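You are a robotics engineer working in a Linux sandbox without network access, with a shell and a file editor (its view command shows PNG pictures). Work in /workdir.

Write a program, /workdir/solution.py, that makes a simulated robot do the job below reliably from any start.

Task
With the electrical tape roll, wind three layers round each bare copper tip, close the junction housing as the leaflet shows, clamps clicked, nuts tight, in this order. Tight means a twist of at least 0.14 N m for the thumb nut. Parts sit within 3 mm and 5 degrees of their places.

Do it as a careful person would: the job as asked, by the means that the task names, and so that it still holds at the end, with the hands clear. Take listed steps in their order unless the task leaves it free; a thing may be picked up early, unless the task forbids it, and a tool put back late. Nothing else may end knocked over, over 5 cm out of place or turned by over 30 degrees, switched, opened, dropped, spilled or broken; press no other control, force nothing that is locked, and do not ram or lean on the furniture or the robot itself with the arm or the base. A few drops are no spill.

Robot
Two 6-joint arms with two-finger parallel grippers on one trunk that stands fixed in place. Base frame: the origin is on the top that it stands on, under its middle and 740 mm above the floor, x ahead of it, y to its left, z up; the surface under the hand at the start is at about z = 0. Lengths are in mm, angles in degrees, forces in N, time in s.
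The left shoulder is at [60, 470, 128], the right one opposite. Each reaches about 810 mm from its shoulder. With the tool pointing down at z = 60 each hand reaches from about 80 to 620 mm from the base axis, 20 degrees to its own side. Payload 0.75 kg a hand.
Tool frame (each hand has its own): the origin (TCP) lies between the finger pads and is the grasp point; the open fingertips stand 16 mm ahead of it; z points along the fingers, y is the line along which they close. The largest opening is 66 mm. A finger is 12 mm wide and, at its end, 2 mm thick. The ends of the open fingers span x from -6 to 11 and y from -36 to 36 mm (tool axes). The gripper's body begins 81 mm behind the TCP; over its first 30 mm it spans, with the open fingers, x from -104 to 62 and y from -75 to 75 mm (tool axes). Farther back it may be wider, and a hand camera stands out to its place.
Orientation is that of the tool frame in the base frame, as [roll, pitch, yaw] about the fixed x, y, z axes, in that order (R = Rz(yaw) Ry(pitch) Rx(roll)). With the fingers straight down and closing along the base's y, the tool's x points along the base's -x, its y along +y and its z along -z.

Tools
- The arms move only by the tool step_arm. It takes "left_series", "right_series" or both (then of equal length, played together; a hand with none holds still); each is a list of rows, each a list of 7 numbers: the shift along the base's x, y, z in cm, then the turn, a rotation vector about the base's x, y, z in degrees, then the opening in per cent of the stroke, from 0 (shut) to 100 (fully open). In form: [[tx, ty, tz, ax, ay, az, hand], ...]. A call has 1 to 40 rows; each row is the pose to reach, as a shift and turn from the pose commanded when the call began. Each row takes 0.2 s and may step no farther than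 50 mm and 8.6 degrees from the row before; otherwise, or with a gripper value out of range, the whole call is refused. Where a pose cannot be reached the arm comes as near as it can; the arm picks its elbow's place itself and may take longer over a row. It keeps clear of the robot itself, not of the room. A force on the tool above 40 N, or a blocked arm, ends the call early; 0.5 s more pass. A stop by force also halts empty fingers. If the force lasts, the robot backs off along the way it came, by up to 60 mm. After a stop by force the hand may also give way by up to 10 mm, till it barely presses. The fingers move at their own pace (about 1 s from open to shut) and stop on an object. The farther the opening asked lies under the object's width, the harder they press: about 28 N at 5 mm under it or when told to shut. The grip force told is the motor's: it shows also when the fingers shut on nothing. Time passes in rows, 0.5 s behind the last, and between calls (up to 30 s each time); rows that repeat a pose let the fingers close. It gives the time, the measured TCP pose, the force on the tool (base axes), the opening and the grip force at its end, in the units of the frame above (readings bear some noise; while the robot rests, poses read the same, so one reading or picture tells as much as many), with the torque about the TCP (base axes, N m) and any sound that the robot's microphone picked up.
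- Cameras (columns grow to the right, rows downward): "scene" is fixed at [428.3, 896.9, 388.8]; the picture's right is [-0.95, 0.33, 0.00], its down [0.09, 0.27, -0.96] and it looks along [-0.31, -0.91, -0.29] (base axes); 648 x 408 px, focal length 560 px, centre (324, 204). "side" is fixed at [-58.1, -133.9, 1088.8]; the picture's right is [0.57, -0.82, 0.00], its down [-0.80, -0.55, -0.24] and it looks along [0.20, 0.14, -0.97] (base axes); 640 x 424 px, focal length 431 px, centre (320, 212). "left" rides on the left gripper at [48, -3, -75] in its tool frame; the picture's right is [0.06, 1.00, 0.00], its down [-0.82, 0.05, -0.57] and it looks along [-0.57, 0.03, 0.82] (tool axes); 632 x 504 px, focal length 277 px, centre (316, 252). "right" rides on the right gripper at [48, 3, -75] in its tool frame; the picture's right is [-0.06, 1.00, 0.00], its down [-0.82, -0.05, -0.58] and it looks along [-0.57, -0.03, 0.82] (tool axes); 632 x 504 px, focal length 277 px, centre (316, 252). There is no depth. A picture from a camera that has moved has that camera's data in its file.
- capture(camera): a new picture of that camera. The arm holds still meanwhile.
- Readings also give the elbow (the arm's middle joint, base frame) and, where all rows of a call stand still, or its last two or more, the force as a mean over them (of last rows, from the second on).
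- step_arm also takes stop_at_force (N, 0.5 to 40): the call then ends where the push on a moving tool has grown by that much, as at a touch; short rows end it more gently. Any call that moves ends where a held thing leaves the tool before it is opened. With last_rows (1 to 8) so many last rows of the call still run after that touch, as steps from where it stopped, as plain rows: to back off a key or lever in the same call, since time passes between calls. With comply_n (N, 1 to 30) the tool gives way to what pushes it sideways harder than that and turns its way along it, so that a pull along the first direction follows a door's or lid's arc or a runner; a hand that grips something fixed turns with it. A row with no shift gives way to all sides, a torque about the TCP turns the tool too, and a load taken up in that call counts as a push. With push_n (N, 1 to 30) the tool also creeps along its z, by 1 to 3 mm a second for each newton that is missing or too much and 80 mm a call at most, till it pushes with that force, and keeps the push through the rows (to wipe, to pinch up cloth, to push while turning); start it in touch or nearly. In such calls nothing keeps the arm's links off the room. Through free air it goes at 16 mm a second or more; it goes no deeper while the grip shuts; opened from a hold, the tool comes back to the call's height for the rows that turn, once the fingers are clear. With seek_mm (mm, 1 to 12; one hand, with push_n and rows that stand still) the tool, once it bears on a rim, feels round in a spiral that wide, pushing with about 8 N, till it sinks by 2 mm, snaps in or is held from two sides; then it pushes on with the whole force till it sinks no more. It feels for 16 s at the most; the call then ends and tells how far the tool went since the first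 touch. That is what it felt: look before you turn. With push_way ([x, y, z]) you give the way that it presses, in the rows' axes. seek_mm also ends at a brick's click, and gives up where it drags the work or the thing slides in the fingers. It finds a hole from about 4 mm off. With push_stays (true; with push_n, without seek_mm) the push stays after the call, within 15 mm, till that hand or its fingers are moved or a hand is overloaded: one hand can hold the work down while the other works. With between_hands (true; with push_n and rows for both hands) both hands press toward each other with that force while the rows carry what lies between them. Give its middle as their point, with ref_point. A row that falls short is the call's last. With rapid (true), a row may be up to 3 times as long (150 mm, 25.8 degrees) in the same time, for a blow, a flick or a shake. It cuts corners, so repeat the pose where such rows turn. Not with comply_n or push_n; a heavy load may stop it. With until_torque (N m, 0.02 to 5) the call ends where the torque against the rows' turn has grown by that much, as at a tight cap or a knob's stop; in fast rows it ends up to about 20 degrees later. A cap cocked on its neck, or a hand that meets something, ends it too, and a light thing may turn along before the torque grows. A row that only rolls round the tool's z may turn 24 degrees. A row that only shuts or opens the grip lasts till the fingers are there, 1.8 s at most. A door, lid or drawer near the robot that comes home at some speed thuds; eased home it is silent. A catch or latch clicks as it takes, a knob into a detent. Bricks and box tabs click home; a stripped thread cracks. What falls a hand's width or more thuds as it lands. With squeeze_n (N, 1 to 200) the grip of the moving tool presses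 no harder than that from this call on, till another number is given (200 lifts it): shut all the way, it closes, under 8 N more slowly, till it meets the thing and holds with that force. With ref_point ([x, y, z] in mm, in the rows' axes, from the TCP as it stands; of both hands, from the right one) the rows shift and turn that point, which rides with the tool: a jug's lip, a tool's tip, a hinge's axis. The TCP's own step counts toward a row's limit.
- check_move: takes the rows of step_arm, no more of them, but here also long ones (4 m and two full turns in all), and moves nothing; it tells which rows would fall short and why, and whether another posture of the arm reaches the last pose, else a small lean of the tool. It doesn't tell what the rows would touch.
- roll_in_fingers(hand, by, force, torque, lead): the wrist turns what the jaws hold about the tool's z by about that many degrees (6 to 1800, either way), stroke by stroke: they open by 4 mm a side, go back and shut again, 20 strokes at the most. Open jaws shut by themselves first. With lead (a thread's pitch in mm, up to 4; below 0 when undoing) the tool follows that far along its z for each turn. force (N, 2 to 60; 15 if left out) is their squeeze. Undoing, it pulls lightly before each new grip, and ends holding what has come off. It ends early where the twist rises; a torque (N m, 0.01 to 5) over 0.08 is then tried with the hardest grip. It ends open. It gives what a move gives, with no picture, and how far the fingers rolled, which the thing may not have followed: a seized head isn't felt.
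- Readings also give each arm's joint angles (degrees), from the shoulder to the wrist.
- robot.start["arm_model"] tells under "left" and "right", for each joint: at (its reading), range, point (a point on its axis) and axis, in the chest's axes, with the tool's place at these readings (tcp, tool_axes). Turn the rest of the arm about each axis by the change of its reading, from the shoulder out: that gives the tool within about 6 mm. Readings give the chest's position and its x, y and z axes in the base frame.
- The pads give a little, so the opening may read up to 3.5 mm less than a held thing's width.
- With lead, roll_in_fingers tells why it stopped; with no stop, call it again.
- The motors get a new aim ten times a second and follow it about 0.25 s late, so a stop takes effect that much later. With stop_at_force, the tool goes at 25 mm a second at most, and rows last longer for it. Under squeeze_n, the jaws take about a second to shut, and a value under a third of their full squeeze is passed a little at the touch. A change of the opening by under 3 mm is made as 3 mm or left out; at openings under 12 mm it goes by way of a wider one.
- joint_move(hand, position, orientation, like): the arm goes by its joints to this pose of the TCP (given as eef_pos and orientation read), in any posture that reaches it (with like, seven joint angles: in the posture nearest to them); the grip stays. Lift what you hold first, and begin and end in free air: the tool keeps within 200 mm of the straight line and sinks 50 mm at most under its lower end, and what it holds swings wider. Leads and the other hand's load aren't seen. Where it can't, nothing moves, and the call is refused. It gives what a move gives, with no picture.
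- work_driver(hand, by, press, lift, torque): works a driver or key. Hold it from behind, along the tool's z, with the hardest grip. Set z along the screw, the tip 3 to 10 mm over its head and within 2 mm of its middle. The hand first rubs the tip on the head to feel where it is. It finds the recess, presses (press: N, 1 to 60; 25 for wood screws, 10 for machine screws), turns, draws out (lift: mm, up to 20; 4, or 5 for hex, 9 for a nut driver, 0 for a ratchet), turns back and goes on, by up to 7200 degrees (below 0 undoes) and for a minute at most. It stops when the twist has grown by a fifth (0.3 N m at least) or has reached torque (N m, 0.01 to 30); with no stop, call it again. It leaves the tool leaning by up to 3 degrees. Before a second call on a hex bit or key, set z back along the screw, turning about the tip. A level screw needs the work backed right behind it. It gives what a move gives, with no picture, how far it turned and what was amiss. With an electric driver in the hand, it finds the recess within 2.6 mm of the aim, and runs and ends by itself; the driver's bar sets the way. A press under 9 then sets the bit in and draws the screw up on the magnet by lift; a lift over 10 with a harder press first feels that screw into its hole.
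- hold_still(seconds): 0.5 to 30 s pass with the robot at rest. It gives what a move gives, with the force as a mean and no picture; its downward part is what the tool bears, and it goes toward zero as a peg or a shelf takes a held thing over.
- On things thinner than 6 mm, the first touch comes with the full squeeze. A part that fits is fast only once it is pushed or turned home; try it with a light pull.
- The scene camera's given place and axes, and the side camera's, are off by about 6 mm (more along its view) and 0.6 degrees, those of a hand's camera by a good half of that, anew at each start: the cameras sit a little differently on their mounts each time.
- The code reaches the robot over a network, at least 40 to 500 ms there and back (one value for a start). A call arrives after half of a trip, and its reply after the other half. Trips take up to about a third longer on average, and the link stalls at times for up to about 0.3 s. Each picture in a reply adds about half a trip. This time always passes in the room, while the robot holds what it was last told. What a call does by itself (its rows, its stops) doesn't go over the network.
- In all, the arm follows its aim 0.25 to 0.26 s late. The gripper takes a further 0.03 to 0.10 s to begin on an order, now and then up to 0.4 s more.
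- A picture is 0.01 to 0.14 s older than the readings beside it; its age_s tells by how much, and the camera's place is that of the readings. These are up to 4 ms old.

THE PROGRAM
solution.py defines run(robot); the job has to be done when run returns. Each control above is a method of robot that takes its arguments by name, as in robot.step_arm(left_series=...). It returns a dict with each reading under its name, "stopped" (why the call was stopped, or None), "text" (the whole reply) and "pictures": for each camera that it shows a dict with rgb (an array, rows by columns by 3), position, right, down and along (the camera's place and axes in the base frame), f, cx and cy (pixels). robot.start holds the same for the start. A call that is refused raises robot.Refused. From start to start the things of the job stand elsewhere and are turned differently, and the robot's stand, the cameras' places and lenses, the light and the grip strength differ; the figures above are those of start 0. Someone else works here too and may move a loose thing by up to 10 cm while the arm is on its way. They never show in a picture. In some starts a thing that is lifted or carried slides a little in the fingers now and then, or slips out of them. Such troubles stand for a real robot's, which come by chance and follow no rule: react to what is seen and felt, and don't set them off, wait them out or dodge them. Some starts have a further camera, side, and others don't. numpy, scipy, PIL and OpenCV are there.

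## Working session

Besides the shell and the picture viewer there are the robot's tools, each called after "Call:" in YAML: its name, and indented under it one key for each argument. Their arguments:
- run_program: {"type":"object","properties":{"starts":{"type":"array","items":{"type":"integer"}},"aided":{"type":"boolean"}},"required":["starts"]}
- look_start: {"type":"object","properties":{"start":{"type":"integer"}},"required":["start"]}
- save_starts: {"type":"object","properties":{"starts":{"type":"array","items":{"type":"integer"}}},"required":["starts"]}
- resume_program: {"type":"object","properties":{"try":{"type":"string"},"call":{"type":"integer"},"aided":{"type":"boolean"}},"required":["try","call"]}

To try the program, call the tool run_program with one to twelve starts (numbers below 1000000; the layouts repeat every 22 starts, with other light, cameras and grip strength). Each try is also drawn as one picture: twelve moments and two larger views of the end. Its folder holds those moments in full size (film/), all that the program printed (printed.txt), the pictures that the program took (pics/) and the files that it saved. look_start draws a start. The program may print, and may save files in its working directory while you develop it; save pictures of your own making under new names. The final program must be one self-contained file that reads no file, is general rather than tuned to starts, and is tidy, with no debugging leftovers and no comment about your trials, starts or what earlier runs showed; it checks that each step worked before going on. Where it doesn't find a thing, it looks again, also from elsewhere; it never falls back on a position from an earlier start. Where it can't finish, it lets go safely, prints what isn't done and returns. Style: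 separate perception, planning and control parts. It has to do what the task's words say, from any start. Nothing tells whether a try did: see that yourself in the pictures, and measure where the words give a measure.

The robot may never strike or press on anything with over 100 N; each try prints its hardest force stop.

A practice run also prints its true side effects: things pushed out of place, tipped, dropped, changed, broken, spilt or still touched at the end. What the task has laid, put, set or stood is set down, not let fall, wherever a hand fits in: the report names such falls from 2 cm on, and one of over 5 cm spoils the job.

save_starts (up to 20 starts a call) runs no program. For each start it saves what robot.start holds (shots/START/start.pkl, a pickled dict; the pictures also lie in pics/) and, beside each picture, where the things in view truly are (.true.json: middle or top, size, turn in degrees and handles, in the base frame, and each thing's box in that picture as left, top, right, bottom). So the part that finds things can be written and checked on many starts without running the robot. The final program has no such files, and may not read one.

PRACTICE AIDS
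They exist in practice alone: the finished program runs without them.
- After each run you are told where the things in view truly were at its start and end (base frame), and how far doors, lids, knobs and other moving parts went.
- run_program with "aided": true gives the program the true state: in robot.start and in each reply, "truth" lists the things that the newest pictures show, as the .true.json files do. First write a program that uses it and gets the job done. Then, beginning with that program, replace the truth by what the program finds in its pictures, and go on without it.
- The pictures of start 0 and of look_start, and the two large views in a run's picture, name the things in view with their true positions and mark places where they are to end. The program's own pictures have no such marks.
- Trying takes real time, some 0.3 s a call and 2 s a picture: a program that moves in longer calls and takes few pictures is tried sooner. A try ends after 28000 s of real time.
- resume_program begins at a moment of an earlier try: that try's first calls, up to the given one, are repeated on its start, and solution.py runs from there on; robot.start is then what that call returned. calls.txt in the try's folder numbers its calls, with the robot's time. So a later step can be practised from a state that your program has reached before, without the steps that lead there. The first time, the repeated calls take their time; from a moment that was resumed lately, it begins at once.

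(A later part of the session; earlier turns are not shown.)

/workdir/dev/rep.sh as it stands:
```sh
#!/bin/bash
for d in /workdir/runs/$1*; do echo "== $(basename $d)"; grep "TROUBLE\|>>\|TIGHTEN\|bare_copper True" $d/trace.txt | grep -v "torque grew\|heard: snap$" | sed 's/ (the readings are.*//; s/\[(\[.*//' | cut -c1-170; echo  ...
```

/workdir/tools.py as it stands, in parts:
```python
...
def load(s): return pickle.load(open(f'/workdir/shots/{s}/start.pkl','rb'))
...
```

Call:
run_program:
  starts: [66,67,68,69,70,71,72,73,33,60]
  aided: true

```text
start 66: the program ran to its end; ended at 1564 s after 884 calls; force stops 0; side effects: none; picture: runs/023_start66/film.png
truly, at the start (base frame, mm): electrical tape roll middle [120.0, -220.0, 9.0], turned 107.0 degrees; junction housing middle [180.0, 0.0, 29.0], turned -90.0 degrees; junction cover middle [213.0, 310.0, 10.0], turned -105.0 degrees; lead clamp middle [79.0, 167.0, 8.0], turned 93.0 degrees; thumb nut middle [306.0, 19.0, 8.0], turned -46.0 degrees; lead clamp middle [93.0, 289.0, 8.0], turned 99.0 degrees; thumb nut middle [56.0, -273.0, 8.0], turned -149.0 degrees; blue twisted joint middle [194.0, -45.0, 62.0], turned to 0.0 degrees (shut 0.0, open 90.0); jointed plug lead middle [310.0, 281.0, 5.0]; red twisted joint middle [166.0, 45.0, 62.0], turned to 0.0 degrees (shut 0.0, open 90.0); leaflet middle [497.0, 123.0, 133.0], turned -90.0 degrees; taping card middle [526.0, -235.0, 133.0], turned -88.0 degrees; dead lead plug middle [361.0, 490.0, 8.0], turned -175.0 degrees
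truly, at the end (base frame, mm): electrical tape roll middle [121.0, -219.0, 9.0], turned 112.0 degrees; junction housing middle [180.0, 0.0, 29.0], turned -90.0 degrees; junction cover middle [179.0, 1.0, 58.0], turned -90.0 degrees; lead clamp middle [180.0, 112.0, 22.0], turned 90.0 degrees; thumb nut middle [180.0, 64.0, 60.0], turned 122.0 degrees; lead clamp middle [180.0, -112.0, 22.0], turned -89.0 degrees; thumb nut middle [180.0, -64.0, 60.0], turned 18.0 degrees; jointed plug lead middle [310.0, 281.0, 5.0]; dead lead plug middle [361.0, 490.0, 8.0], turned -175.0 degrees; taping card middle [526.0, -235.0, 133.0], turned -88.0 degrees; leaflet middle [497.0, 123.0, 133.0], turned -90.0 degrees; red twisted joint middle [166.0, 7.0, 24.0], turned to 90.0 degrees (shut 0.0, open 90.0)
truly, parts that move: blue twisted joint turns from 0 (shut) to 90 (open) degrees: 0 at the start, 0 to 90 on the way, 90 at the end; red twisted joint turns from 0 (shut) to 90 (open) degrees: 0 at the start, 0 to 90 on the way, 90 at the end
Trouble with the left nut: the nut does not come down
All steps are done.

start 67: the program ran to its end; ended at 1315 s after 744 calls; force stops 0; side effects: none; picture: runs/023_start67/film.png
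truly, at the start (base frame, mm): electrical tape roll middle [109.0, -307.0, 9.0], turned -142.0 degrees; junction housing middle [180.0, 0.0, 29.0], turned -90.0 degrees; junction cover middle [185.0, 294.0, 10.0], turned 111.0 degrees; lead clamp middle [56.0, 201.0, 8.0], turned 59.0 degrees; thumb nut middle [175.0, -215.0, 8.0], turned -124.0 degrees; lead clamp middle [85.0, 328.0, 8.0], turned -19.0 degrees; thumb nut middle [55.0, -162.0, 8.0], turned 9.0 degrees; blue twisted joint middle [194.0, -45.0, 62.0], turned to 0.0 degrees (shut 0.0, open 90.0); red twisted joint middle [166.0, 45.0, 62.0], turned to 0.0 degrees (shut 0.0, open 90.0); leaflet middle [510.0, 165.0, 133.0], turned -85.0 degrees; jointed plug lead middle [310.0, 281.0, 5.0]; taping card middle [510.0, -246.0, 133.0], turned -87.0 degrees; dead lead plug middle [361.0, 490.0, 8.0], turned -175.0 degrees
truly, at the end (base frame, mm): electrical tape roll middle [110.0, -306.0, 9.0], turned -143.0 degrees; junction housing middle [180.0, 0.0, 29.0], turned -90.0 degrees; junction cover middle [179.0, 0.0, 58.0], turned 90.0 degrees; lead clamp middle [180.0, 112.0, 22.0], turned -90.0 degrees; thumb nut middle [180.0, 64.0, 60.0], turned 74.0 degrees; lead clamp middle [180.0, -112.0, 22.0], turned -90.0 degrees; thumb nut middle [180.0, -64.0, 60.0], turned 180.0 degrees; jointed plug lead middle [310.0, 281.0, 5.0]; dead lead plug middle [361.0, 490.0, 8.0], turned -175.0 degrees; taping card middle [510.0, -246.0, 133.0], turned -87.0 degrees; leaflet middle [510.0, 165.0, 133.0], turned -85.0 degrees
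truly, parts that move: blue twisted joint turns from 0 (shut) to 90 (open) degrees: 0 at the start, 0 to 90 on the way, 90 at the end; red twisted joint turns from 0 (shut) to 90 (open) degrees: 0 at the start, 0 to 90 on the way, 90 at the end
All steps are done.

start 68: the program ran to its end; ended at 1148 s after 706 calls; force stops 1, the hardest at 48 N; side effects: none; picture: runs/023_start68/film.png
truly, at the start (base frame, mm): electrical tape roll middle [296.0, -309.0, 9.0], turned 47.0 degrees; junction housing middle [180.0, -100.0, 29.0], turned -90.0 degrees; junction cover middle [209.0, 224.0, 10.0], turned -76.0 degrees; lead clamp middle [24.0, 184.0, 8.0], turned 144.0 degrees; thumb nut middle [147.0, -317.0, 8.0], turned -156.0 degrees; lead clamp middle [92.0, 273.0, 8.0], turned 11.0 degrees; thumb nut middle [51.0, -204.0, 8.0], turned 160.0 degrees; leaflet middle [532.0, 22.0, 133.0], turned -90.0 degrees; jointed plug lead middle [311.0, 181.0, 5.0]; blue twisted joint middle [194.0, -145.0, 62.0], turned to 0.0 degrees (shut 0.0, open 90.0); red twisted joint middle [166.0, -55.0, 62.0], turned to 0.0 degrees (shut 0.0, open 90.0); taping card middle [516.0, -335.0, 133.0], turned -96.0 degrees; dead lead plug middle [361.0, 390.0, 8.0], turned -175.0 degrees
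truly, at the end (base frame, mm): electrical tape roll middle [296.0, -305.0, 9.0], turned 45.0 degrees; junction housing middle [180.0, -100.0, 29.0], turned -90.0 degrees; junction cover middle [179.0, -101.0, 58.0], turned -90.0 degrees; lead clamp middle [180.0, 12.0, 22.0], turned -90.0 degrees; thumb nut middle [180.0, -164.0, 60.0], turned 45.0 degrees; lead clamp middle [180.0, -212.0, 22.0], turned -90.0 degrees; thumb nut middle [180.0, -36.0, 60.0], turned -29.0 degrees; dead lead plug middle [361.0, 390.0, 8.0], turned -175.0 degrees; jointed plug lead middle [311.0, 181.0, 5.0]; taping card middle [516.0, -335.0, 133.0], turned -96.0 degrees; blue twisted joint middle [194.0, -107.0, 24.0], turned to 90.0 degrees (shut 0.0, open 90.0); red twisted joint middle [166.0, -93.0, 24.0], turned to 89.3 degrees (shut 0.0, open 90.0)
truly, parts that move: blue twisted joint turns from 0 (shut) to 90 (open) degrees: 0 at the start, 0 to 90 on the way, 90 at the end; red twisted joint turns from 0 (shut) to 90 (open) degrees: 0 at the start, 0 to 89.3 on the way, 89.3 at the end
Trouble with the left nut: the thumb nut has left the fingers
All steps are done.

start 69: the program ran to its end; ended at 1288 s after 707 calls; force stops 1, the hardest at 50 N; side effects: none; picture: runs/023_start69/film.png
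truly, at the start (base frame, mm): electrical tape roll middle [225.0, -450.0, 9.0], turned 155.0 degrees; junction housing middle [180.0, -100.0, 29.0], turned -90.0 degrees; junction cover middle [163.0, 211.0, 10.0], turned -105.0 degrees; lead clamp middle [64.0, -67.0, 8.0], turned -116.0 degrees; thumb nut middle [21.0, -324.0, 8.0], turned 27.0 degrees; lead clamp middle [6.0, 224.0, 8.0], turned -138.0 degrees; thumb nut middle [107.0, -262.0, 8.0], turned -177.0 degrees; dead lead plug middle [361.0, 390.0, 8.0], turned -175.0 degrees; taping card middle [509.0, -373.0, 133.0], turned -92.0 degrees; jointed plug lead middle [310.0, 181.0, 5.0]; leaflet middle [481.0, 80.0, 133.0], turned -90.0 degrees; blue twisted joint middle [194.0, -145.0, 62.0], turned to 0.0 degrees (shut 0.0, open 90.0)
truly, at the end (base frame, mm): electrical tape roll middle [225.0, -447.0, 9.0], turned 155.0 degrees; junction housing middle [180.0, -100.0, 29.0], turned -90.0 degrees; junction cover middle [179.0, -99.0, 58.0], turned -90.0 degrees; lead clamp middle [180.0, -212.0, 22.0], turned -90.0 degrees; thumb nut middle [180.0, -164.0, 60.0], turned 173.0 degrees; lead clamp middle [180.0, 12.0, 22.0], turned -90.0 degrees; thumb nut middle [180.0, -36.0, 60.0], turned 87.0 degrees; dead lead plug middle [361.0, 390.0, 8.0], turned -175.0 degrees; jointed plug lead middle [310.0, 181.0, 5.0]; taping card middle [509.0, -373.0, 133.0], turned -92.0 degrees; blue twisted joint middle [194.0, -107.0, 24.0], turned to 90.0 degrees (shut 0.0, open 90.0); red twisted joint middle [166.0, -93.0, 24.0], turned to 90.0 degrees (shut 0.0, open 90.0)
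truly, parts that move: blue twisted joint turns from 0 (shut) to 90 (open) degrees: 0 at the start, 0 to 90 on the way, 90 at the end; red twisted joint turns from 0 (shut) to 90 (open) degrees: 0 at the start, 0 to 90 on the way, 90 at the end
All steps are done.

start 70: the program ran to its end; ended at 1257 s after 709 calls; force stops 1, the hardest at 45 N; side effects: none; picture: runs/023_start70/film.png
truly, at the start (base frame, mm): electrical tape roll middle [198.0, -370.0, 9.0], turned -8.0 degrees; junction housing middle [180.0, -50.0, 29.0], turned -90.0 degrees; junction cover middle [246.0, 276.0, 10.0], turned -73.0 degrees; lead clamp middle [74.0, 219.0, 8.0], turned -128.0 degrees; thumb nut middle [35.0, -238.0, 8.0], turned 66.0 degrees; lead clamp middle [17.0, 338.0, 8.0], turned -176.0 degrees; thumb nut middle [85.0, -26.0, 8.0], turned -36.0 degrees; blue twisted joint middle [194.0, -95.0, 62.0], turned to 0.0 degrees (shut 0.0, open 90.0); red twisted joint middle [166.0, -5.0, 62.0], turned to 0.0 degrees (shut 0.0, open 90.0); jointed plug lead middle [311.0, 231.0, 5.0]; leaflet middle [512.0, 48.0, 133.0], turned -91.0 degrees; dead lead plug middle [361.0, 440.0, 8.0], turned -175.0 degrees; taping card middle [495.0, -371.0, 133.0], turned -93.0 degrees
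truly, at the end (base frame, mm): electrical tape roll middle [199.0, -368.0, 9.0], turned -5.0 degrees; junction housing middle [180.0, -50.0, 29.0], turned -90.0 degrees; junction cover middle [179.0, -50.0, 58.0], turned -90.0 degrees; lead clamp middle [180.0, 62.0, 22.0], turned 90.0 degrees; thumb nut middle [180.0, 14.0, 60.0], turned -134.0 degrees; lead clamp middle [180.0, -162.0, 22.0], turned 89.0 degrees; thumb nut middle [180.0, -114.0, 60.0], turned 179.0 degrees; dead lead plug middle [361.0, 440.0, 8.0], turned -175.0 degrees; jointed plug lead middle [311.0, 231.0, 5.0]; taping card middle [495.0, -371.0, 133.0], turned -93.0 degrees; blue twisted joint middle [194.0, -57.0, 24.0], turned to 90.0 degrees (shut 0.0, open 90.0); red twisted joint middle [166.0, -43.0, 24.0], turned to 90.0 degrees (shut 0.0, open 90.0)
truly, parts that move: blue twisted joint turns from 0 (shut) to 90 (open) degrees: 0 at the start, 0 to 90 on the way, 90 at the end; red twisted joint turns from 0 (shut) to 90 (open) degrees: 0 at the start, 0 to 90 on the way, 90 at the end
All steps are done.

start 71: the program ran to its end; ended at 1379 s after 782 calls; force stops 1, the hardest at 48 N; side effects: none; picture: runs/023_start71/film.png
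truly, at the start (base frame, mm): electrical tape roll middle [287.0, -429.0, 9.0], turned -38.0 degrees; junction housing middle [180.0, -100.0, 29.0], turned -90.0 degrees; junction cover middle [262.0, 208.0, 10.0], turned -83.0 degrees; lead clamp middle [99.0, 106.0, 8.0], turned -89.0 degrees; thumb nut middle [81.0, -343.0, 8.0], turned 135.0 degrees; lead clamp middle [94.0, 184.0, 8.0], turned -146.0 degrees; thumb nut middle [29.0, -234.0, 8.0], turned 112.0 degrees; dead lead plug middle [361.0, 390.0, 8.0], turned -175.0 degrees; taping card middle [520.0, -406.0, 133.0], turned -89.0 degrees; blue twisted joint middle [194.0, -145.0, 62.0], turned to 0.0 degrees (shut 0.0, open 90.0); jointed plug lead middle [311.0, 181.0, 5.0]
truly, at the end (base frame, mm): electrical tape roll middle [285.0, -427.0, 9.0], turned -41.0 degrees; junction housing middle [180.0, -100.0, 29.0], turned -90.0 degrees; junction cover middle [180.0, -101.0, 58.0], turned -90.0 degrees; lead clamp middle [180.0, -212.0, 22.0], turned -91.0 degrees; thumb nut middle [180.0, -164.0, 60.0], turned -1.0 degrees; lead clamp middle [180.0, 12.0, 22.0], turned -90.0 degrees; thumb nut middle [180.0, -36.0, 60.0], turned -45.0 degrees; dead lead plug middle [361.0, 390.0, 8.0], turned -175.0 degrees; jointed plug lead middle [311.0, 181.0, 5.0]; taping card middle [520.0, -406.0, 133.0], turned -89.0 degrees
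truly, parts that move: blue twisted joint turns from 0 (shut) to 90 (open) degrees: 0 at the start, 0 to 90 on the way, 90 at the end; red twisted joint turns from 0 (shut) to 90 (open) degrees: 0 at the start, 0 to 90 on the way, 90 at the end
Trouble with the right nut: the thumb nut has left the fingers
All steps are done.

start 72: the program ran to its end; ended at 1326 s after 704 calls; force stops 1, the hardest at 46 N; side effects: none; picture: runs/023_start72/film.png
truly, at the start (base frame, mm): electrical tape roll middle [6.0, -131.0, 9.0], turned -14.0 degrees; junction housing middle [180.0, -100.0, 29.0], turned -90.0 degrees; junction cover middle [187.0, 233.0, 10.0], turned -101.0 degrees; lead clamp middle [55.0, 135.0, 8.0], turned -19.0 degrees; thumb nut middle [236.0, -375.0, 8.0], turned -4.0 degrees; lead clamp middle [10.0, 197.0, 8.0], turned -61.0 degrees; thumb nut middle [357.0, -172.0, 8.0], turned -77.0 degrees; leaflet middle [500.0, 112.0, 133.0], turned -91.0 degrees; jointed plug lead middle [310.0, 181.0, 5.0]; blue twisted joint middle [194.0, -145.0, 62.0], turned to 0.0 degrees (shut 0.0, open 90.0); red twisted joint middle [166.0, -55.0, 62.0], turned to 0.0 degrees (shut 0.0, open 90.0); taping card middle [505.0, -292.0, 133.0], turned -89.0 degrees; dead lead plug middle [361.0, 390.0, 8.0], turned -175.0 degrees
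truly, at the end (base frame, mm): electrical tape roll middle [9.0, -132.0, 9.0], turned -14.0 degrees; junction housing middle [180.0, -100.0, 29.0], turned -90.0 degrees; junction cover middle [181.0, -101.0, 58.0], turned -90.0 degrees; lead clamp middle [180.0, -212.0, 22.0], turned -90.0 degrees; thumb nut middle [180.0, -36.0, 60.0], turned -133.0 degrees; lead clamp middle [180.0, 12.0, 22.0], turned 90.0 degrees; thumb nut middle [180.0, -164.0, 60.0], turned -3.0 degrees; dead lead plug middle [361.0, 390.0, 8.0], turned -175.0 degrees; jointed plug lead middle [310.0, 181.0, 5.0]; taping card middle [505.0, -292.0, 133.0], turned -89.0 degrees; blue twisted joint middle [194.0, -107.0, 24.0], turned to 90.0 degrees (shut 0.0, open 90.0); red twisted joint middle [166.0, -93.0, 24.0], turned to 90.0 degrees (shut 0.0, open 90.0); leaflet middle [500.0, 112.0, 133.0], turned -91.0 degrees
truly, parts that move: blue twisted joint turns from 0 (shut) to 90 (open) degrees: 0 at the start, 0 to 90 on the way, 90 at the end; red twisted joint turns from 0 (shut) to 90 (open) degrees: 0 at the start, 0 to 90 on the way, 90 at the end
All steps are done.

start 73: the program ran to its end; ended at 1524 s after 740 calls; force stops 0; side effects: none; picture: runs/023_start73/film.png
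truly, at the start (base frame, mm): electrical tape roll middle [137.0, -240.0, 9.0], turned 55.0 degrees; junction housing middle [180.0, 0.0, 29.0], turned -90.0 degrees; junction cover middle [183.0, 324.0, 10.0], turned -98.0 degrees; lead clamp middle [75.0, 324.0, 8.0], turned 42.0 degrees; thumb nut middle [296.0, -305.0, 8.0], turned 114.0 degrees; lead clamp middle [72.0, 197.0, 8.0], turned 54.0 degrees; thumb nut middle [15.0, -106.0, 8.0], turned 16.0 degrees; leaflet middle [488.0, 167.0, 133.0], turned -90.0 degrees; blue twisted joint middle [194.0, -45.0, 62.0], turned to 0.0 degrees (shut 0.0, open 90.0); jointed plug lead middle [310.0, 281.0, 5.0]; taping card middle [506.0, -197.0, 133.0], turned -94.0 degrees; red twisted joint middle [166.0, 45.0, 62.0], turned to 0.0 degrees (shut 0.0, open 90.0); dead lead plug middle [361.0, 490.0, 8.0], turned -175.0 degrees
truly, at the end (base frame, mm): electrical tape roll middle [140.0, -240.0, 9.0], turned 55.0 degrees; junction housing middle [180.0, 0.0, 29.0], turned -90.0 degrees; junction cover middle [181.0, 0.0, 58.0], turned -90.0 degrees; lead clamp middle [180.0, -112.0, 22.0], turned 91.0 degrees; thumb nut middle [180.0, 64.0, 60.0], turned -26.0 degrees; lead clamp middle [180.0, 112.0, 22.0], turned 91.0 degrees; thumb nut middle [180.0, -64.0, 60.0], turned -161.0 degrees; jointed plug lead middle [310.0, 281.0, 5.0]; dead lead plug middle [361.0, 490.0, 8.0], turned -175.0 degrees; taping card middle [506.0, -197.0, 133.0], turned -94.0 degrees; leaflet middle [488.0, 167.0, 133.0], turned -90.0 degrees
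truly, parts that move: blue twisted joint turns from 0 (shut) to 90 (open) degrees: 0 at the start, 0 to 90 on the way, 90 at the end; red twisted joint turns from 0 (shut) to 90 (open) degrees: 0 at the start, 0 to 90 on the way, 90 at the end
All steps are done.

start 33: the program ran to its end; ended at 1353 s after 850 calls; force stops 1, the hardest at 40 N; side effects: none; picture: runs/023_start33/film.png
truly, at the start (base frame, mm): electrical tape roll middle [25.0, -205.0, 9.0], turned -58.0 degrees; junction housing middle [180.0, 0.0, 29.0], turned -90.0 degrees; junction cover middle [221.0, 321.0, 10.0], turned -74.0 degrees; lead clamp middle [308.0, -12.0, 8.0], turned 10.0 degrees; thumb nut middle [86.0, -90.0, 8.0], turned 133.0 degrees; lead clamp middle [37.0, 223.0, 8.0], turned 88.0 degrees; thumb nut middle [154.0, -302.0, 8.0], turned -160.0 degrees; leaflet middle [507.0, 174.0, 133.0], turned -91.0 degrees; blue twisted joint middle [194.0, -45.0, 62.0], turned to 0.0 degrees (shut 0.0, open 90.0); red twisted joint middle [166.0, 45.0, 62.0], turned to 0.0 degrees (shut 0.0, open 90.0); taping card middle [500.0, -274.0, 133.0], turned -93.0 degrees; jointed plug lead middle [311.0, 281.0, 5.0]; dead lead plug middle [361.0, 490.0, 8.0], turned -175.0 degrees
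truly, at the end (base frame, mm): electrical tape roll middle [26.0, -203.0, 9.0], turned -62.0 degrees; junction housing middle [180.0, 0.0, 29.0], turned -90.0 degrees; junction cover middle [181.0, 0.0, 58.0], turned -90.0 degrees; lead clamp middle [180.0, -112.0, 22.0], turned 89.0 degrees; thumb nut middle [180.0, -64.0, 60.0], turned -118.0 degrees; lead clamp middle [180.0, 112.0, 22.0], turned 89.0 degrees; thumb nut middle [180.0, 64.0, 60.0], turned -2.0 degrees; jointed plug lead middle [311.0, 281.0, 5.0]; dead lead plug middle [361.0, 490.0, 8.0], turned -175.0 degrees; taping card middle [500.0, -274.0, 133.0], turned -93.0 degrees; leaflet middle [507.0, 174.0, 133.0], turned -91.0 degrees
truly, parts that move: blue twisted joint turns from 0 (shut) to 90 (open) degrees: 0 at the start, 0 to 90 on the way, 90 at the end; red twisted joint turns from 0 (shut) to 90 (open) degrees: 0 at the start, 0 to 90 on the way, 90 at the end
Trouble with the right nut: the left hand was held up: stopped in row 6 (left hand): the force on the tool passed its limit at 40 N (the readings are from after the stop); the commanded pose is now the measured one
All steps are done.

start 60: the program ran to its end; ended at 1084 s after 668 calls; force stops 0; side effects: none; picture: runs/023_start60/film.png
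truly, at the start (base frame, mm): electrical tape roll middle [32.0, -260.0, 9.0], turned -69.0 degrees; junction housing middle [180.0, 0.0, 29.0], turned -90.0 degrees; junction cover middle [269.0, 313.0, 10.0], turned -88.0 degrees; lead clamp middle [72.0, 161.0, 8.0], turned 112.0 degrees; thumb nut middle [283.0, -308.0, 8.0], turned 55.0 degrees; lead clamp middle [18.0, 265.0, 8.0], turned -7.0 degrees; thumb nut middle [173.0, -268.0, 8.0], turned 116.0 degrees; leaflet middle [522.0, 98.0, 133.0], turned -87.0 degrees; red twisted joint middle [166.0, 45.0, 62.0], turned to 0.0 degrees (shut 0.0, open 90.0); blue twisted joint middle [194.0, -45.0, 62.0], turned to 0.0 degrees (shut 0.0, open 90.0); taping card middle [485.0, -291.0, 133.0], turned -82.0 degrees; jointed plug lead middle [311.0, 281.0, 5.0]; dead lead plug middle [361.0, 490.0, 8.0], turned -175.0 degrees
truly, at the end (base frame, mm): electrical tape roll middle [35.0, -256.0, 9.0], turned -67.0 degrees; junction housing middle [180.0, 0.0, 29.0], turned -90.0 degrees; junction cover middle [180.0, 0.0, 58.0], turned -90.0 degrees; lead clamp middle [180.0, -112.0, 22.0], turned 90.0 degrees; thumb nut middle [180.0, -64.0, 60.0], turned -87.0 degrees; lead clamp middle [180.0, 112.0, 22.0], turned -90.0 degrees; thumb nut middle [180.0, 64.0, 60.0], turned -30.0 degrees; jointed plug lead middle [311.0, 281.0, 5.0]; dead lead plug middle [361.0, 490.0, 8.0], turned -175.0 degrees; taping card middle [485.0, -291.0, 133.0], turned -82.0 degrees
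truly, parts that move: red twisted joint turns from 0 (shut) to 90 (open) degrees: 0 at the start, 0 to 90 on the way, 90 at the end; blue twisted joint turns from 0 (shut) to 90 (open) degrees: 0 at the start, 0 to 90 on the way, 90 at the end
All steps are done.
```

```bash
cd /workdir && dev/rep.sh 023
```

```text
== 023_start33
TIGHTEN True z 60.5 [-0.04, 0.03, -0.1, 0.01, 0.07, -0.02, 0.03, 0.19, 0.32, 0.33, 0.4, 0.45] 
TIGHTEN False z 60.9 [0.1, 0.11, 0.09, 0.09, 0.08, 0.1, 0.15, 0.14, 0.21, 0.21, 0.23, 0.34] 
  >> 1212.8 l stopped in row 2 (left hand): the held thing left the tool; the commanded pose is now the measured one
TIGHTEN False z 60.8 [0.29, 0.18, 0.14, 0.0, 0.04, 0.07, 0.11, 0.08, 0.06, 0.08, 0.06, 0.07] 
  >> 1240.1 l stopped in row 6 (left hand): the force on the tool passed its limit at 40 N
TROUBLE the right nut Trouble('the left hand was held up: stopped in row 6 (left hand): the force on the tool passed its limit at 40 N
TIGHTEN True z 61.2 [0.26, 0.22, 0.18, 0.19, 0.1, 0.08, -0.03, 0.03, 0.23, 0.37, 0.41, 0.45] 
looks again: 2 picks: 9 presses: 0
== 023_start60
  >> 673.2 l the left tool went since the first touch: [-0.5, 0.7, -7.7] | stopped in row 5 (left hand): it sank and bears again, or is held from two sides; the commanded
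TIGHTEN True z 60.6 [0.02, -0.09, 0.03, -0.08, 0.15, 0.31, 0.34, 0.34, 0.42, 0.47] 
TIGHTEN True z 59.9 [-0.08, 0.03, -0.02, 0.04, -0.01, 0.01, 0.12, 0.21, 0.27, 0.34, 0.36, 0.42] 
looks again: 1 picks: 8 presses: 2
== 023_start66
TROUBLE the left nut Trouble('the nut does not come down') 1237.8
TIGHTEN True z 61.6 [0.0, -0.08, 0.05, 0.01, 0.13, 0.09, 0.09, 0.12, 0.26, 0.25, 0.29, 0.45] 
TIGHTEN True z 60.6 [0.03, -0.02, -0.06, 0.02, -0.02, 0.24, 0.29, 0.43] 
looks again: 2 picks: 9 presses: 0
== 023_start67
TIGHTEN True z 60.1 [0.32, 0.27, 0.19, 0.2, 0.13, 0.1, 0.01, 0.07, 0.19, 0.41, 0.4, 0.51] 
TIGHTEN True z 59.8 [-0.01, 0.0, 0.02, -0.02, 0.08, 0.05, 0.06, 0.23, 0.32, 0.35, 0.37, 0.42] 
looks again: 1 picks: 9 presses: 0
== 023_start68
  >> 697.4 r heard: snap | stopped in row 5 (right hand): the force on the tool passed its limit at 48 N
  >> 771.6 r stopped in row 5 (right hand): the held thing left the tool; the commanded pose is now the measured one
TROUBLE the left nut Trouble('the thumb nut has left the fingers') 772.3
TIGHTEN True z 60.1 [0.01, -0.05, -0.05, 0.05, 0.07, 0.2, 0.3, 0.44] 
TIGHTEN True z 60.1 [0.03, -0.06, 0.01, 0.06, -0.06, 0.0, 0.19, 0.26, 0.31, 0.37, 0.42] 
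looks again: 2 picks: 8 presses: 0
== 023_start69
  >> 777.0 r heard: snap | stopped in row 5 (right hand): the force on the tool passed its limit at 50 N
TIGHTEN True z 60.4 [0.06, 0.03, 0.19, 0.15, 0.15, 0.13, 0.05, 0.09, 0.24, 0.29, 0.36, 0.46] 
TIGHTEN True z 60.2 [-0.01, -0.03, 0.1, 0.0, 0.2, 0.24, 0.31, 0.3, 0.37, 0.41, 0.41, 0.44] 
looks again: 1 picks: 9 presses: 0
== 023_start70
  >> 768.7 r heard: snap | stopped in row 6 (right hand): the force on the tool passed its limit at 45 N
TIGHTEN True z 60.2 [-0.13, 0.08, -0.03, 0.24, 0.17, 0.14, 0.15, 0.09, 0.04, 0.2, 0.41, 0.42] 
TIGHTEN True z 59.7 [-0.03, -0.06, -0.02, 0.01, 0.12, 0.05, 0.04, 0.15, 0.28, 0.31, 0.34, 0.44] 
looks again: 1 picks: 10 presses: 0
== 023_start71
  >> 792.5 r heard: snap | stopped in row 4 (right hand): the force on the tool passed its limit at 48 N
TIGHTEN True z 60.6 [-0.02, -0.03, 0.06, -0.03, 0.04, -0.01, 0.01, 0.21, 0.29, 0.33, 0.39, 0.46] 
TROUBLE the right nut Trouble('the thumb nut has left the fingers') 1159.0
TIGHTEN True z 60.7 [-0.03, -0.04, 0.05, -0.01, 0.17, 0.23, 0.26, 0.33, 0.36, 0.39, 0.43] 
looks again: 2 picks: 11 presses: 0
== 023_start72
  >> 857.8 r heard: snap | stopped in row 5 (right hand): the force on the tool passed its limit at 46 N
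TIGHTEN True z 60.2 [0.09, -0.04, -0.06, 0.11, 0.12, 0.06, 0.04, 0.13, 0.21, 0.29, 0.39, 0.47] 
TIGHTEN True z 59.9 [-0.05, 0.0, 0.05, 0.05, 0.15, 0.29, 0.34, 0.36, 0.31, 0.39, 0.32, 0.35] 
looks again: 1 picks: 8 presses: 0
== 023_start73
TIGHTEN True z 60.5 [-0.03, -0.06, -0.05, -0.07, 0.31, 0.35, 0.42, 0.45] 
TIGHTEN True z 61.4 [0.19, 0.09, 0.11, 0.07, 0.01, 0.02, 0.18, 0.27, 0.31, 0.31, 0.41, 0.42] 
looks again: 1 picks: 9 presses: 0
```

```bash
cd /workdir && awk '/STEP the left nut/{c++} c==1' runs/023_start66/trace.txt | grep -A1 "measure_fitted\|roll<run_down" | grep -v "^--\|grip<regrip\|regrip<run_down" | cut -c1-150 | head -70
```

```text
#108 l measure_fitted<regrip [179.4  66.   76.5] t 1062.8
   fit thumb nut off [ 0.3  0.2  2.2 -0.8 -0.1 -0. ] 0.90 115
  . 1076.1 l roll<run_down 21 [178.7  65.6  75.2] F [ 1.  -4.9 -0.5] g 20.0 {'until_torque': 0.06}
#109 l measure_fitted<regrip [179.   66.5  75.9] t 1081.2
   fit thumb nut off [ 0.1  0.   1.4 -0.3 -0.2 -0. ] 0.82 99
  . 1092.4 l roll<run_down 21 [177.1  67.3  75.1] F [ 1.3 -4.7  0.2] g 20.0 {'until_torque': 0.06}
#110 l measure_fitted<regrip [177.7  67.6  75.8] t 1097.5
   fit thumb nut off [-0.1  0.   0.9 -0.3 -0.   0. ] 0.85 102
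  . 1108.6 l roll<run_down 21 [178.   66.8  75. ] F [-0.5 -3.4  1.1] g 20.0 {'until_torque': 0.06}
#111 l measure_fitted<regrip [178.7  66.   75.8] t 1113.8
   fit thumb nut off [ 0.1  0.   0.3 -0.3  0.   0. ] 0.87 104
  . 1128.4 l roll<run_down 21 [176.9  67.5  73.3] F [ 0.  -3.5  0.1] g 21.5 {'until_torque': 0.06}
#112 l measure_fitted<regrip [177.9  67.2  74.1] t 1133.3
   fit thumb nut off [ 0.1  0.1  0.2 -0.3  0.2  0. ] 0.89 107
  . 1147.7 l roll<run_down 21 [175.8  68.4  72.9] F [-1.5  1.8  0.6] g 20.0 {'until_torque': 0.06}
#113 l measure_fitted<regrip [176.   68.5  73.5] t 1152.8
   fit thumb nut off [ 0.2 -0.1 -0.1 -0.1  0.5  0. ] 0.87 105
  . 1164.5 l roll<run_down 21 [177.5  66.9  72.7] F [-0.6 -4.3 -0.5] g 20.0 {'until_torque': 0.06}
#114 l measure_fitted<regrip [177.7  67.1  73.5] t 1169.5
   fit thumb nut off [ 0.  -0.   0.1  0.2  1.   0. ] 0.92 110
  . 1175.9 l roll<run_down 21 [182.9  68.9  72.4] F [ 0.   0.8 -0.4] g 20.0 {'until_torque': 0.06}
#115 l measure_fitted<regrip [183.2  68.7  73.1] t 1178.7
   fit thumb nut off [ 0.3 -0.1  0.6 -0.4 -0.2 -0. ] 0.79 81
  . 1184.3 l roll<run_down 21 [178.6  68.2  71.1] F [-1.2  0.9  0. ] g 21.2 {'until_torque': 0.06}
#116 l measure_fitted<regrip [178.5  67.9  71.9] t 1186.8
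   fit thumb nut off [ 0.1 -0.   0.1 -0.1  0.4  0. ] 0.84 101
  . 1192.1 l roll<run_down 21 [178.5  68.2  71.5] F [ 0.9 -1.4  1. ] g 21.2 {'until_torque': 0.06}
#117 l measure_fitted<regrip [178.6  68.7  72. ] t 1194.3
   fit thumb nut off [-0.  -0.2  0.1 -0.4  0.4  0. ] 0.86 103
  . 1199.6 l roll<run_down 21 [179.6  69.4  71.8] F [-0.2  0.  -0.4] g 21.2 {'until_torque': 0.06}
#118 l measure_fitted<regrip [179.6  69.3  72.3] t 1202.1
   fit thumb nut off [ 0.1 -0.   0.2 -0.   0.4 -0. ] 0.88 106
  . 1207.4 l roll<run_down 21 [178.1  67.5  72.2] F [ 1.3 -1.2 -0.7] g 20.6 {'until_torque': 0.06}
#119 l measure_fitted<regrip [178.   66.7  72.6] t 1209.7
   fit thumb nut off [ 0.1  0.1 -0.1 -0.3  0.2  0. ] 0.88 106
  . 1217.3 l roll<run_down 21 [179.4  69.3  72.1] F [-0.5  1.7 -0.1] g 20.9 {'until_torque': 0.06}
#120 l measure_fitted<regrip [179.   69.7  73.5] t 1219.7
   fit thumb nut off [ 0.  -0.1  0.3 -0.1  0.5  0. ] 0.83 100
  . 1227.3 l roll<run_down 21 [178.6  68.4  72.3] F [ 0.3 -1.3  0.2] g 21.2 {'until_torque': 0.06}
#121 l measure_fitted<regrip [178.3  68.1  72.4] t 1229.9
   fit thumb nut off [-0.  -0.1  0.1 -0.2  0.3  0. ] 0.85 102
  . 1237.8 l roll<run_down 21 [170.6  64.8  71.9] F [-1.   1.3  0.4] g 18.6 {'until_torque': 0.06}
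TROUBLE the left nut Trouble('the nut does not come down') 1237.8
```

```bash
cd /workdir && n=$(grep -n "TROUBLE" runs/023_start71/trace.txt | head -1 | cut -d: -f1); sed -n "$((n-16)),$((n+3))p" runs/023_start71/trace.txt | cut -c1-170; echo; n=$(grep -n "TROUBLE" runs/023_start68/trace.txt | head -1 | cut -d: -f1); sed -n "$((n-8)),$((n+1))p" runs/023_start68/trace.txt | cut -c1-170
```

```text
  . 1143.8 r travel<start_thread 35 [ 174.3 -165.2  113.4] F [ 2.3  4.5 -0.3] g 20.8 
  . 1144.8 r travel<start_thread 2 [ 176.5 -165.8  112.4] F [0.4 2.  1.7] g 20.8 
#125 r look_at_held<start_thread [ 176.5 -165.8  112.4] t 1144.8
   fit thumb nut off [-0.3 -0.2 -0.1  0.9 -0.7 -0. ] 0.85 71
   fit thumb nut off [-0.3 -0.2 -0.2  1.1 -0.7 -0. ] 0.83 70
   housing [-0.28  0.19 -0.08  0.25  0.07 -0.04] 0.85 47
  . 1147.1 r align<lower_onto 7 [ 174.3 -166.8   83.4] F [-0.2  0.2  2.3] g 20.8 
  . 1148.1 r align<lower_onto 2 [ 174.4 -168.4   84. ] F [ 0.6  0.4 -3.3] g 20.8 
  . 1149.2 r align<lower_onto 2 [ 175.1 -166.4   83.6] F [-0.4 -1.5 -0.7] g 20.8 
#126 r look_at_held<align [ 175.1 -166.4   83.6] t 1149.2
   fit thumb nut off [-0.3 -0.2 -0.2  1.3 -0.6  0. ] 0.62 52
   fit thumb nut off [-0.3 -0.2 -0.3  1.7 -0.4 -0. ] 0.65 55
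   housing [-0.02  0.79  0.06  0.04  0.07 -0.05] 0.98 49
  . 1150.7 r lower_onto<start_thread 3 [ 175.8 -166.6   80.9] F [0.7 0.  2.2] g 20.8 
  . 1152.3 r lower_onto<start_thread 5 [ 176.2 -166.1   78.5] F [-1.3 -3.3 12.1] g 18.8 
  . 1159.0 r roll<start_thread 26 [ 177.5 -167.2   74.2] F [-0.7 -2.   1.3] g 5.3 
TROUBLE the right nut Trouble('the thumb nut has left the fingers') 1159.0
  . 1160.2 r grip<let_go 3 [ 177.1 -167.3   74.4] F [-1. -2.  2.] g 19.1 
  . 1162.5 r rise<let_go 8 [ 177.  -166.8  117. ] F [-0.1  0.8 -3.6] g 19.3 
  . 1170.2 r park<free_hands 35 [ 199.7 -400.5  251.5] F [-0.1  0.7 -2.4] g 19.3 

   fit thumb nut  [ 0.  -0.2  1.8 -0.2 -0.2 -0.1] 0.48 75
   fit cover  [0. 0. 0. 0. 0. 0.] 0.00 0
  . 766.1 r pick<fetch 4 [  44.2 -201.5   26.4] F [0.2 0.8 2.3] g 35.6 
  . 767.1 r pick<fetch 2 [  44.3 -202.1   26.4] F [-0.3 -0.6 -0.5] g 35.6 
  . 768.4 r settle<pick 4 [  44.1 -202.7   19.9] F [-0.6  0.3  1.9] g 35.6 
  . 769.8 r grip<pick 4 [  44.1 -203.    19.6] F [-0.8  1.4  0.5] g 19.4 {'squeeze_n': 200}
  >> 771.6 r stopped in row 5 (right hand): the held thing left the tool; the commanded pose is now the measured one
  . 772.3 r rise<pick 5 [  44.2 -204.    44.3] F [ 1.  -2.3 -1.2] g 0.0 
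TROUBLE the left nut Trouble('the thumb nut has left the fingers') 772.3
  . 773.5 r grip<let_go 3 [  43.7 -203.6   44.3] F [-0.7  0.8 -0.2] g 14.0 
```

```bash
cd /workdir && python - <<'EOF'
import pickle,numpy as np
np.set_printoptions(suppress=True,precision=2,linewidth=170)
C=pickle.load(open('runs/023_start33/calls.pkl','rb'))
for c in C:
    if 1160<c[1]<1242 and c[0]=='left': print(c[1],round(c[2][5],1),c[3],c[4],c[5])
EOF
awk '/STEP the right nut/{c++} c==1' runs/023_start33/trace.txt | grep -v "roll<tighten" | tail -42 | cut -c1-200
```

```text
1160.7 -138.1 [-1.4  0.3 -1.1] [0.07 0.03 0.12] 19.5
1161.7 -135.3 [-1.   1.2 -1.2] [0.07 0.04 0.05] 19.5
1162.7 -132.1 [ 0.6 -4.3 -0.3] [ 0.17 -0.03  0.06] 19.5
1163.7 -129.1 [-1.   1.9 -0.1] [0.07 0.07 0.11] 19.5
1164.7 -126.1 [-1.2  1.2 -0.2] [0.08 0.04 0.1 ] 19.5
1165.7 -123.2 [-0.6  1.   0.3] [0.11 0.05 0.13] 19.5
1166.6 -120.2 [-0.7  1.8 -1.1] [0.14 0.01 0.13] 19.5
1167.6 -117.4 [ 0.4 -4.   0.1] [0.05 0.03 0.09] 19.5
1168.6 -114.0 [-1.4  1.5  0.2] [0.13 0.01 0.11] 19.5
1169.6 -111.2 [-1.1  1.6  0. ] [0.09 0.01 0.13] 19.5
1170.6 -108.2 [ 1.  -3.4 -0.4] [0.07 0.03 0.1 ] 19.5
1171.5 -105.4 [ 0.1 -4.2 -0.1] [0.08 0.04 0.11] 19.5
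1172.5 -102.1 [-0.1 -3.9  0.7] [0.1  0.05 0.09] 19.5
1173.6 -99.2 [ 0.1 -4.5 -0.3] [0.11 0.04 0.09] 19.5
1174.6 -96.1 [ 0.3 -4.3 -0.4] [0.11 0.02 0.08] 19.5
1175.7 -93.1 [-0.1 -3.8  0.3] [0.03 0.05 0.1 ] 19.5
1176.6 -90.3 [-0.7  0.8  0.3] [0.06 0.04 0.15] 19.5
1177.6 -87.2 [-1.7  1.6 -0.9] [0.09 0.02 0.14] 19.5
1178.6 -84.5 [-2.7  2.2 -2.2] [ 0.06 -0.01  0.21] 19.5
1179.6 -81.6 [-1.  -3.1 -1. ] [0.08 0.01 0.21] 19.5
1180.5 -78.7 [ 0.7 -2.8  0.3] [0.12 0.   0.23] 19.5
1181.5 -75.7 [-0.7 -4.4  0.2] [0.06 0.03 0.34] 19.5
1182.8 -75.5 [ 0.7 -2.5 -0.6] [ 0.1  -0.02  0.03] 31.5
1184.4 -149.1 [ 0.6 -0.2 -1.2] [-0.08 -0.01 -0.07] 31.5
1185.6 -148.9 [ 0.9 -9.6 -0.2] [-0.07  0.03  0.05] 31.5
1187.0 -148.9 [-1.1  2.9 -0.1] [-0.03 -0.09  0.02] 21.5
1188.4 -114.8 [ 1.2 -3.7  3.4] [ 0.05  0.04 -0.08] 21.0
1189.2 -114.9 [-0.7  3.2 -0.2] [-0.12  0.01  0.01] 20.8
1190.6 -115.0 [-1.3  4.6 -2. ] [-0.08  0.03  0.03] 31.8
1191.8 -149.5 [ 0.3  2.9 -0.5] [ 0.06  0.06 -0.09] 31.8
1193.1 -149.7 [-2.5 10.  -0.8] [-0.03 -0.06 -0.09] 31.8
1194.5 -149.7 [ 2.3 -8.9  4. ] [0.12 0.04 0.01] 21.0
1195.5 -147.5 [-0.9  0.3  0.4] [-0.07  0.01  0.26] 21.0
1196.5 -144.4 [-1.4  4.1  0.4] [-0.1  -0.04  0.25] 21.0
1197.5 -141.4 [ 1.  -3.4  0. ] [ 0.12 -0.05  0.23] 21.0
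1198.5 -138.3 [-0.4  1.3  0.1] [-0.04  0.06  0.19] 21.0
1199.5 -135.0 [ 1.2 -6.7  1.6] [ 0.08 -0.04  0.18] 20.8
1200.4 -132.0 [-0.5  0.4 -0.4] [0.   0.03 0.01] 20.2
1201.4 -129.1 [ 0.  -4.7  1.4] [0.01 0.03 0.03] 20.0
1202.4 -126.2 [ 1.7 -9.   3.3] [0.07 0.07 0.04] 19.5
1203.4 -123.5 [ 1.7 -8.7  3.2] [0.05 0.   0.2 ] 19.5
1204.4 -120.5 [ 1.4 -9.5  2.8] [0.06 0.05 0.28] 19.5
1205.4 -117.8 [ 0.9 -8.8  3.3] [0.1  0.04 0.28] 19.5
1206.3 -114.8 [ 1.1 -8.1  3.5] [-0.07 -0.04  0.38] 19.5
1207.3 -111.7 [ 0.3 -7.9  3.4] [-0.04 -0.09  0.36] 19.8
1208.3 -108.8 [ 1.  -7.8  3.5] [-0.09 -0.08  0.32] 20.0
1209.3 -105.4 [-0.5 -4.9  2.1] [-0.05 -0.06  0.29] 20.0
1210.3 -102.4 [-1.7  0.1 -0.6] [-0.23 -0.02  0.18] 19.5
1211.2 -99.2 [-1.1 -5.2  0.7] [-0.02 -0.1   0.14] 19.0
1212.8 -96.1 [-1.6  6.6 -1.9] [-0.05 -0.06  0.  ] 0.0
1213.6 -96.0 [-0.3  0.   0. ] [ 0.06 -0.08  0.04] 0.0
1214.6 -93.3 [-0.7  0.8  0.5] [-0.02  0.02  0.07] 0.0
1215.5 -90.7 [-0.1  1.4  0. ] [-0.01  0.01  0.11] 0.0
1216.5 -87.4 [-1.3  4.  -1.6] [-0.02 -0.07  0.08] 0.0
1217.5 -84.4 [-1.1  7.5 -1.2] [-0.09  0.05  0.06] 0.0
1218.5 -81.3 [-1.2  6.5 -1.6] [-0.04  0.04  0.08] 0.0
1219.5 -78.6 [-2.   7.1 -1.2] [-0.03  0.03  0.06] 0.0
1220.5 -75.4 [-2.8  9.4 -1.7] [-0.03  0.08  0.07] 0.0
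1221.9 -75.3 [-1.6  7.8 -1.2] [-0.07  0.04  0.  ] 32.0
1223.6 -149.8 [ 1.4 -7.4  2.1] [-0.07 -0.1  -0.15] 32.0
1226.4 -147.9 [-4.7 -2.5  3.9] [-0.27 -0.07 -0.11] 32.0
1228.8 -147.9 [ -3.1 -25.8   5.6] [ 0.04  0.08 -0.37] 32.0
1231.2 -148.0 [ -5.1 -26.7   2.6] [-0.44 -0.02 -0.51] 32.2
1233.6 -148.0 [ -5.6 -29.8   2.5] [-0.52 -0.04 -0.52] 32.5
1236.0 -147.7 [ -7.6 -18.1  -0.8] [-0.53 -0.15 -0.5 ] 32.8
1238.4 -147.7 [ -4.4 -33.3   2.7] [-0.54 -0.19 -0.57] 32.8
1240.1 -147.7 [-0.7  4.4 -1.1] [-0.04 -0.03 -0.01] 32.2
1240.8 -147.8 [-0.1  3.6 -0.8] [ 0.    0.05 -0.03] 32.0
   fit tape roll  [ 3.8  2.1 -1.2  0.   0.   0.4] 0.33 20
   fit tape roll  [-1.6  2.1 -0.8  0.1 -0.1 -0.1] 0.38 23
   fit tape roll  [ 1.5  5.2  0.5  0.   0.1 -0.3] 0.14 7
   fit tape roll  [ 5.  -5.8 -3.1 -0.1  0.   3.3] 0.30 18
   fit tape roll  [-1.1 -5.3 -1.9  0.   0.  -0.1] 0.32 19
   fit lead clamp  [0. 0. 0. 0. 0. 0.] 0.00 0
   fit lead clamp  [0. 0. 0. 0. 0. 0.] 0.00 0
   fit lead clamp  [0. 0. 0. 0. 0. 0.] 0.00 0
   fit lead clamp  [0. 0. 0. 0. 0. 0.] 0.00 0
   fit cover  [0. 0. 0. 0. 0. 0.] 0.00 0
   fit lead clamp  [ 0.9 -0.9 -1.4  0.6  0.1  1.6] 0.62 133
   fit lead clamp  [-0.   1.8 -2.6 -0.1  0.4  1.5] 0.31 67
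   fit lead clamp  [ 0.6  1.7 -1.   0.5  0.2  1.1] 0.39 77
   fit lead clamp  [ 0.8 -0.5 -2.   0.7  0.2  1.3] 0.52 130
   fit cover  [14.6 14.3 -1.3  0.1 -0.3  2.3] 0.31 68
   fit thumb nut  [ 0.6 -1.   0.1 -0.  -0.   4.5] 0.89 62
   fit lead clamp  [ 1.6 -3.   4.1  0.1 -0.2 -9.3] 0.30 64
   fit lead clamp  [ 1.8 -3.6  7.   0.2  0.2 -1. ] 0.57 107
   fit lead clamp  [ 1.9 -4.   7.5  0.3 -0.1 -0.9] 0.60 123
   fit lead clamp  [ 1.4 -4.3  3.4 -0.1  0.  -9.4] 0.28 70
   fit cover  [-6.4  2.2  0.1 -0.  -0.2 -0.4] 0.54 104
   fit lead clamp  [  1.8  -5.6   0.1  -0.1  -0.2 -26.2] 0.48 104
   fit lead clamp  [  1.7  -4.1   0.5   0.1  -0.  -14.3] 0.44 96
   fit lead clamp  [  0.3  -3.6  -0.3   0.1  -0.3 -12.3] 0.50 108
   fit lead clamp  [  2.1  -6.2   0.3  -0.2  -0.2 -23.9] 0.41 103
   fit cover  [  2.4  -7.5  -1.3   0.2   0.1 -13.1] 0.31 68
   fit tape roll  [8.1 0.9 1.4 0.  0.  0. ] 0.22 13
   fit tape roll  [ 3.1 -9.1 -2.3 -0.   0.   0.1] 0.47 27
   fit tape roll  [-1.4 -9.3 -2.   0.   0.  -0.1] 0.50 30
   fit thumb nut  [-0.1 -7.1  0.2 -0.1 -0.  -0. ] 0.42 10
   fit thumb nut  [  0.2   0.1  -0.7  -0.1   0.2 -18.4] 0.91 60
   fit lead clamp  [ 2.  -5.3  4.3  0.2 -0.5 -8.7] 0.27 58
   fit lead clamp  [ 1.9 -5.8  5.2  0.6 -0.  -2.2] 0.48 94
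   fit lead clamp  [ 2.8 -5.7  9.6  0.4 -0.2  0.9] 0.48 105
   fit lead clamp  [ 1.9 -5.7  4.8  0.2 -0.4 -8.7] 0.23 58
   fit cover  [-6.   2.7 -0.3 -0.2  0.3  0.3] 0.51 99
   fit lead clamp  [-1.7 -3.6 -2.1 -0.2  0.1 -0.4] 0.44 94
   fit lead clamp  [-0.9 -3.  -0.2 -0.1  0.4  5.5] 0.51 97
   fit lead clamp  [-0.3 -2.8  0.5 -0.1  0.1  2.4] 0.37 78
   fit lead clamp  [-1.7 -4.4 -1.2  0.1  0.1  0.9] 0.33 82
   fit cover  [ 3.7 -4.6 -1.3  0.1 -0.3 -3. ] 0.24 48
STOCK H [178.3   0.3   0. ] -0.4 [('tape roll', array([  22.4, -202.1,    8.9]), array([0., 0., 1.]))]
```

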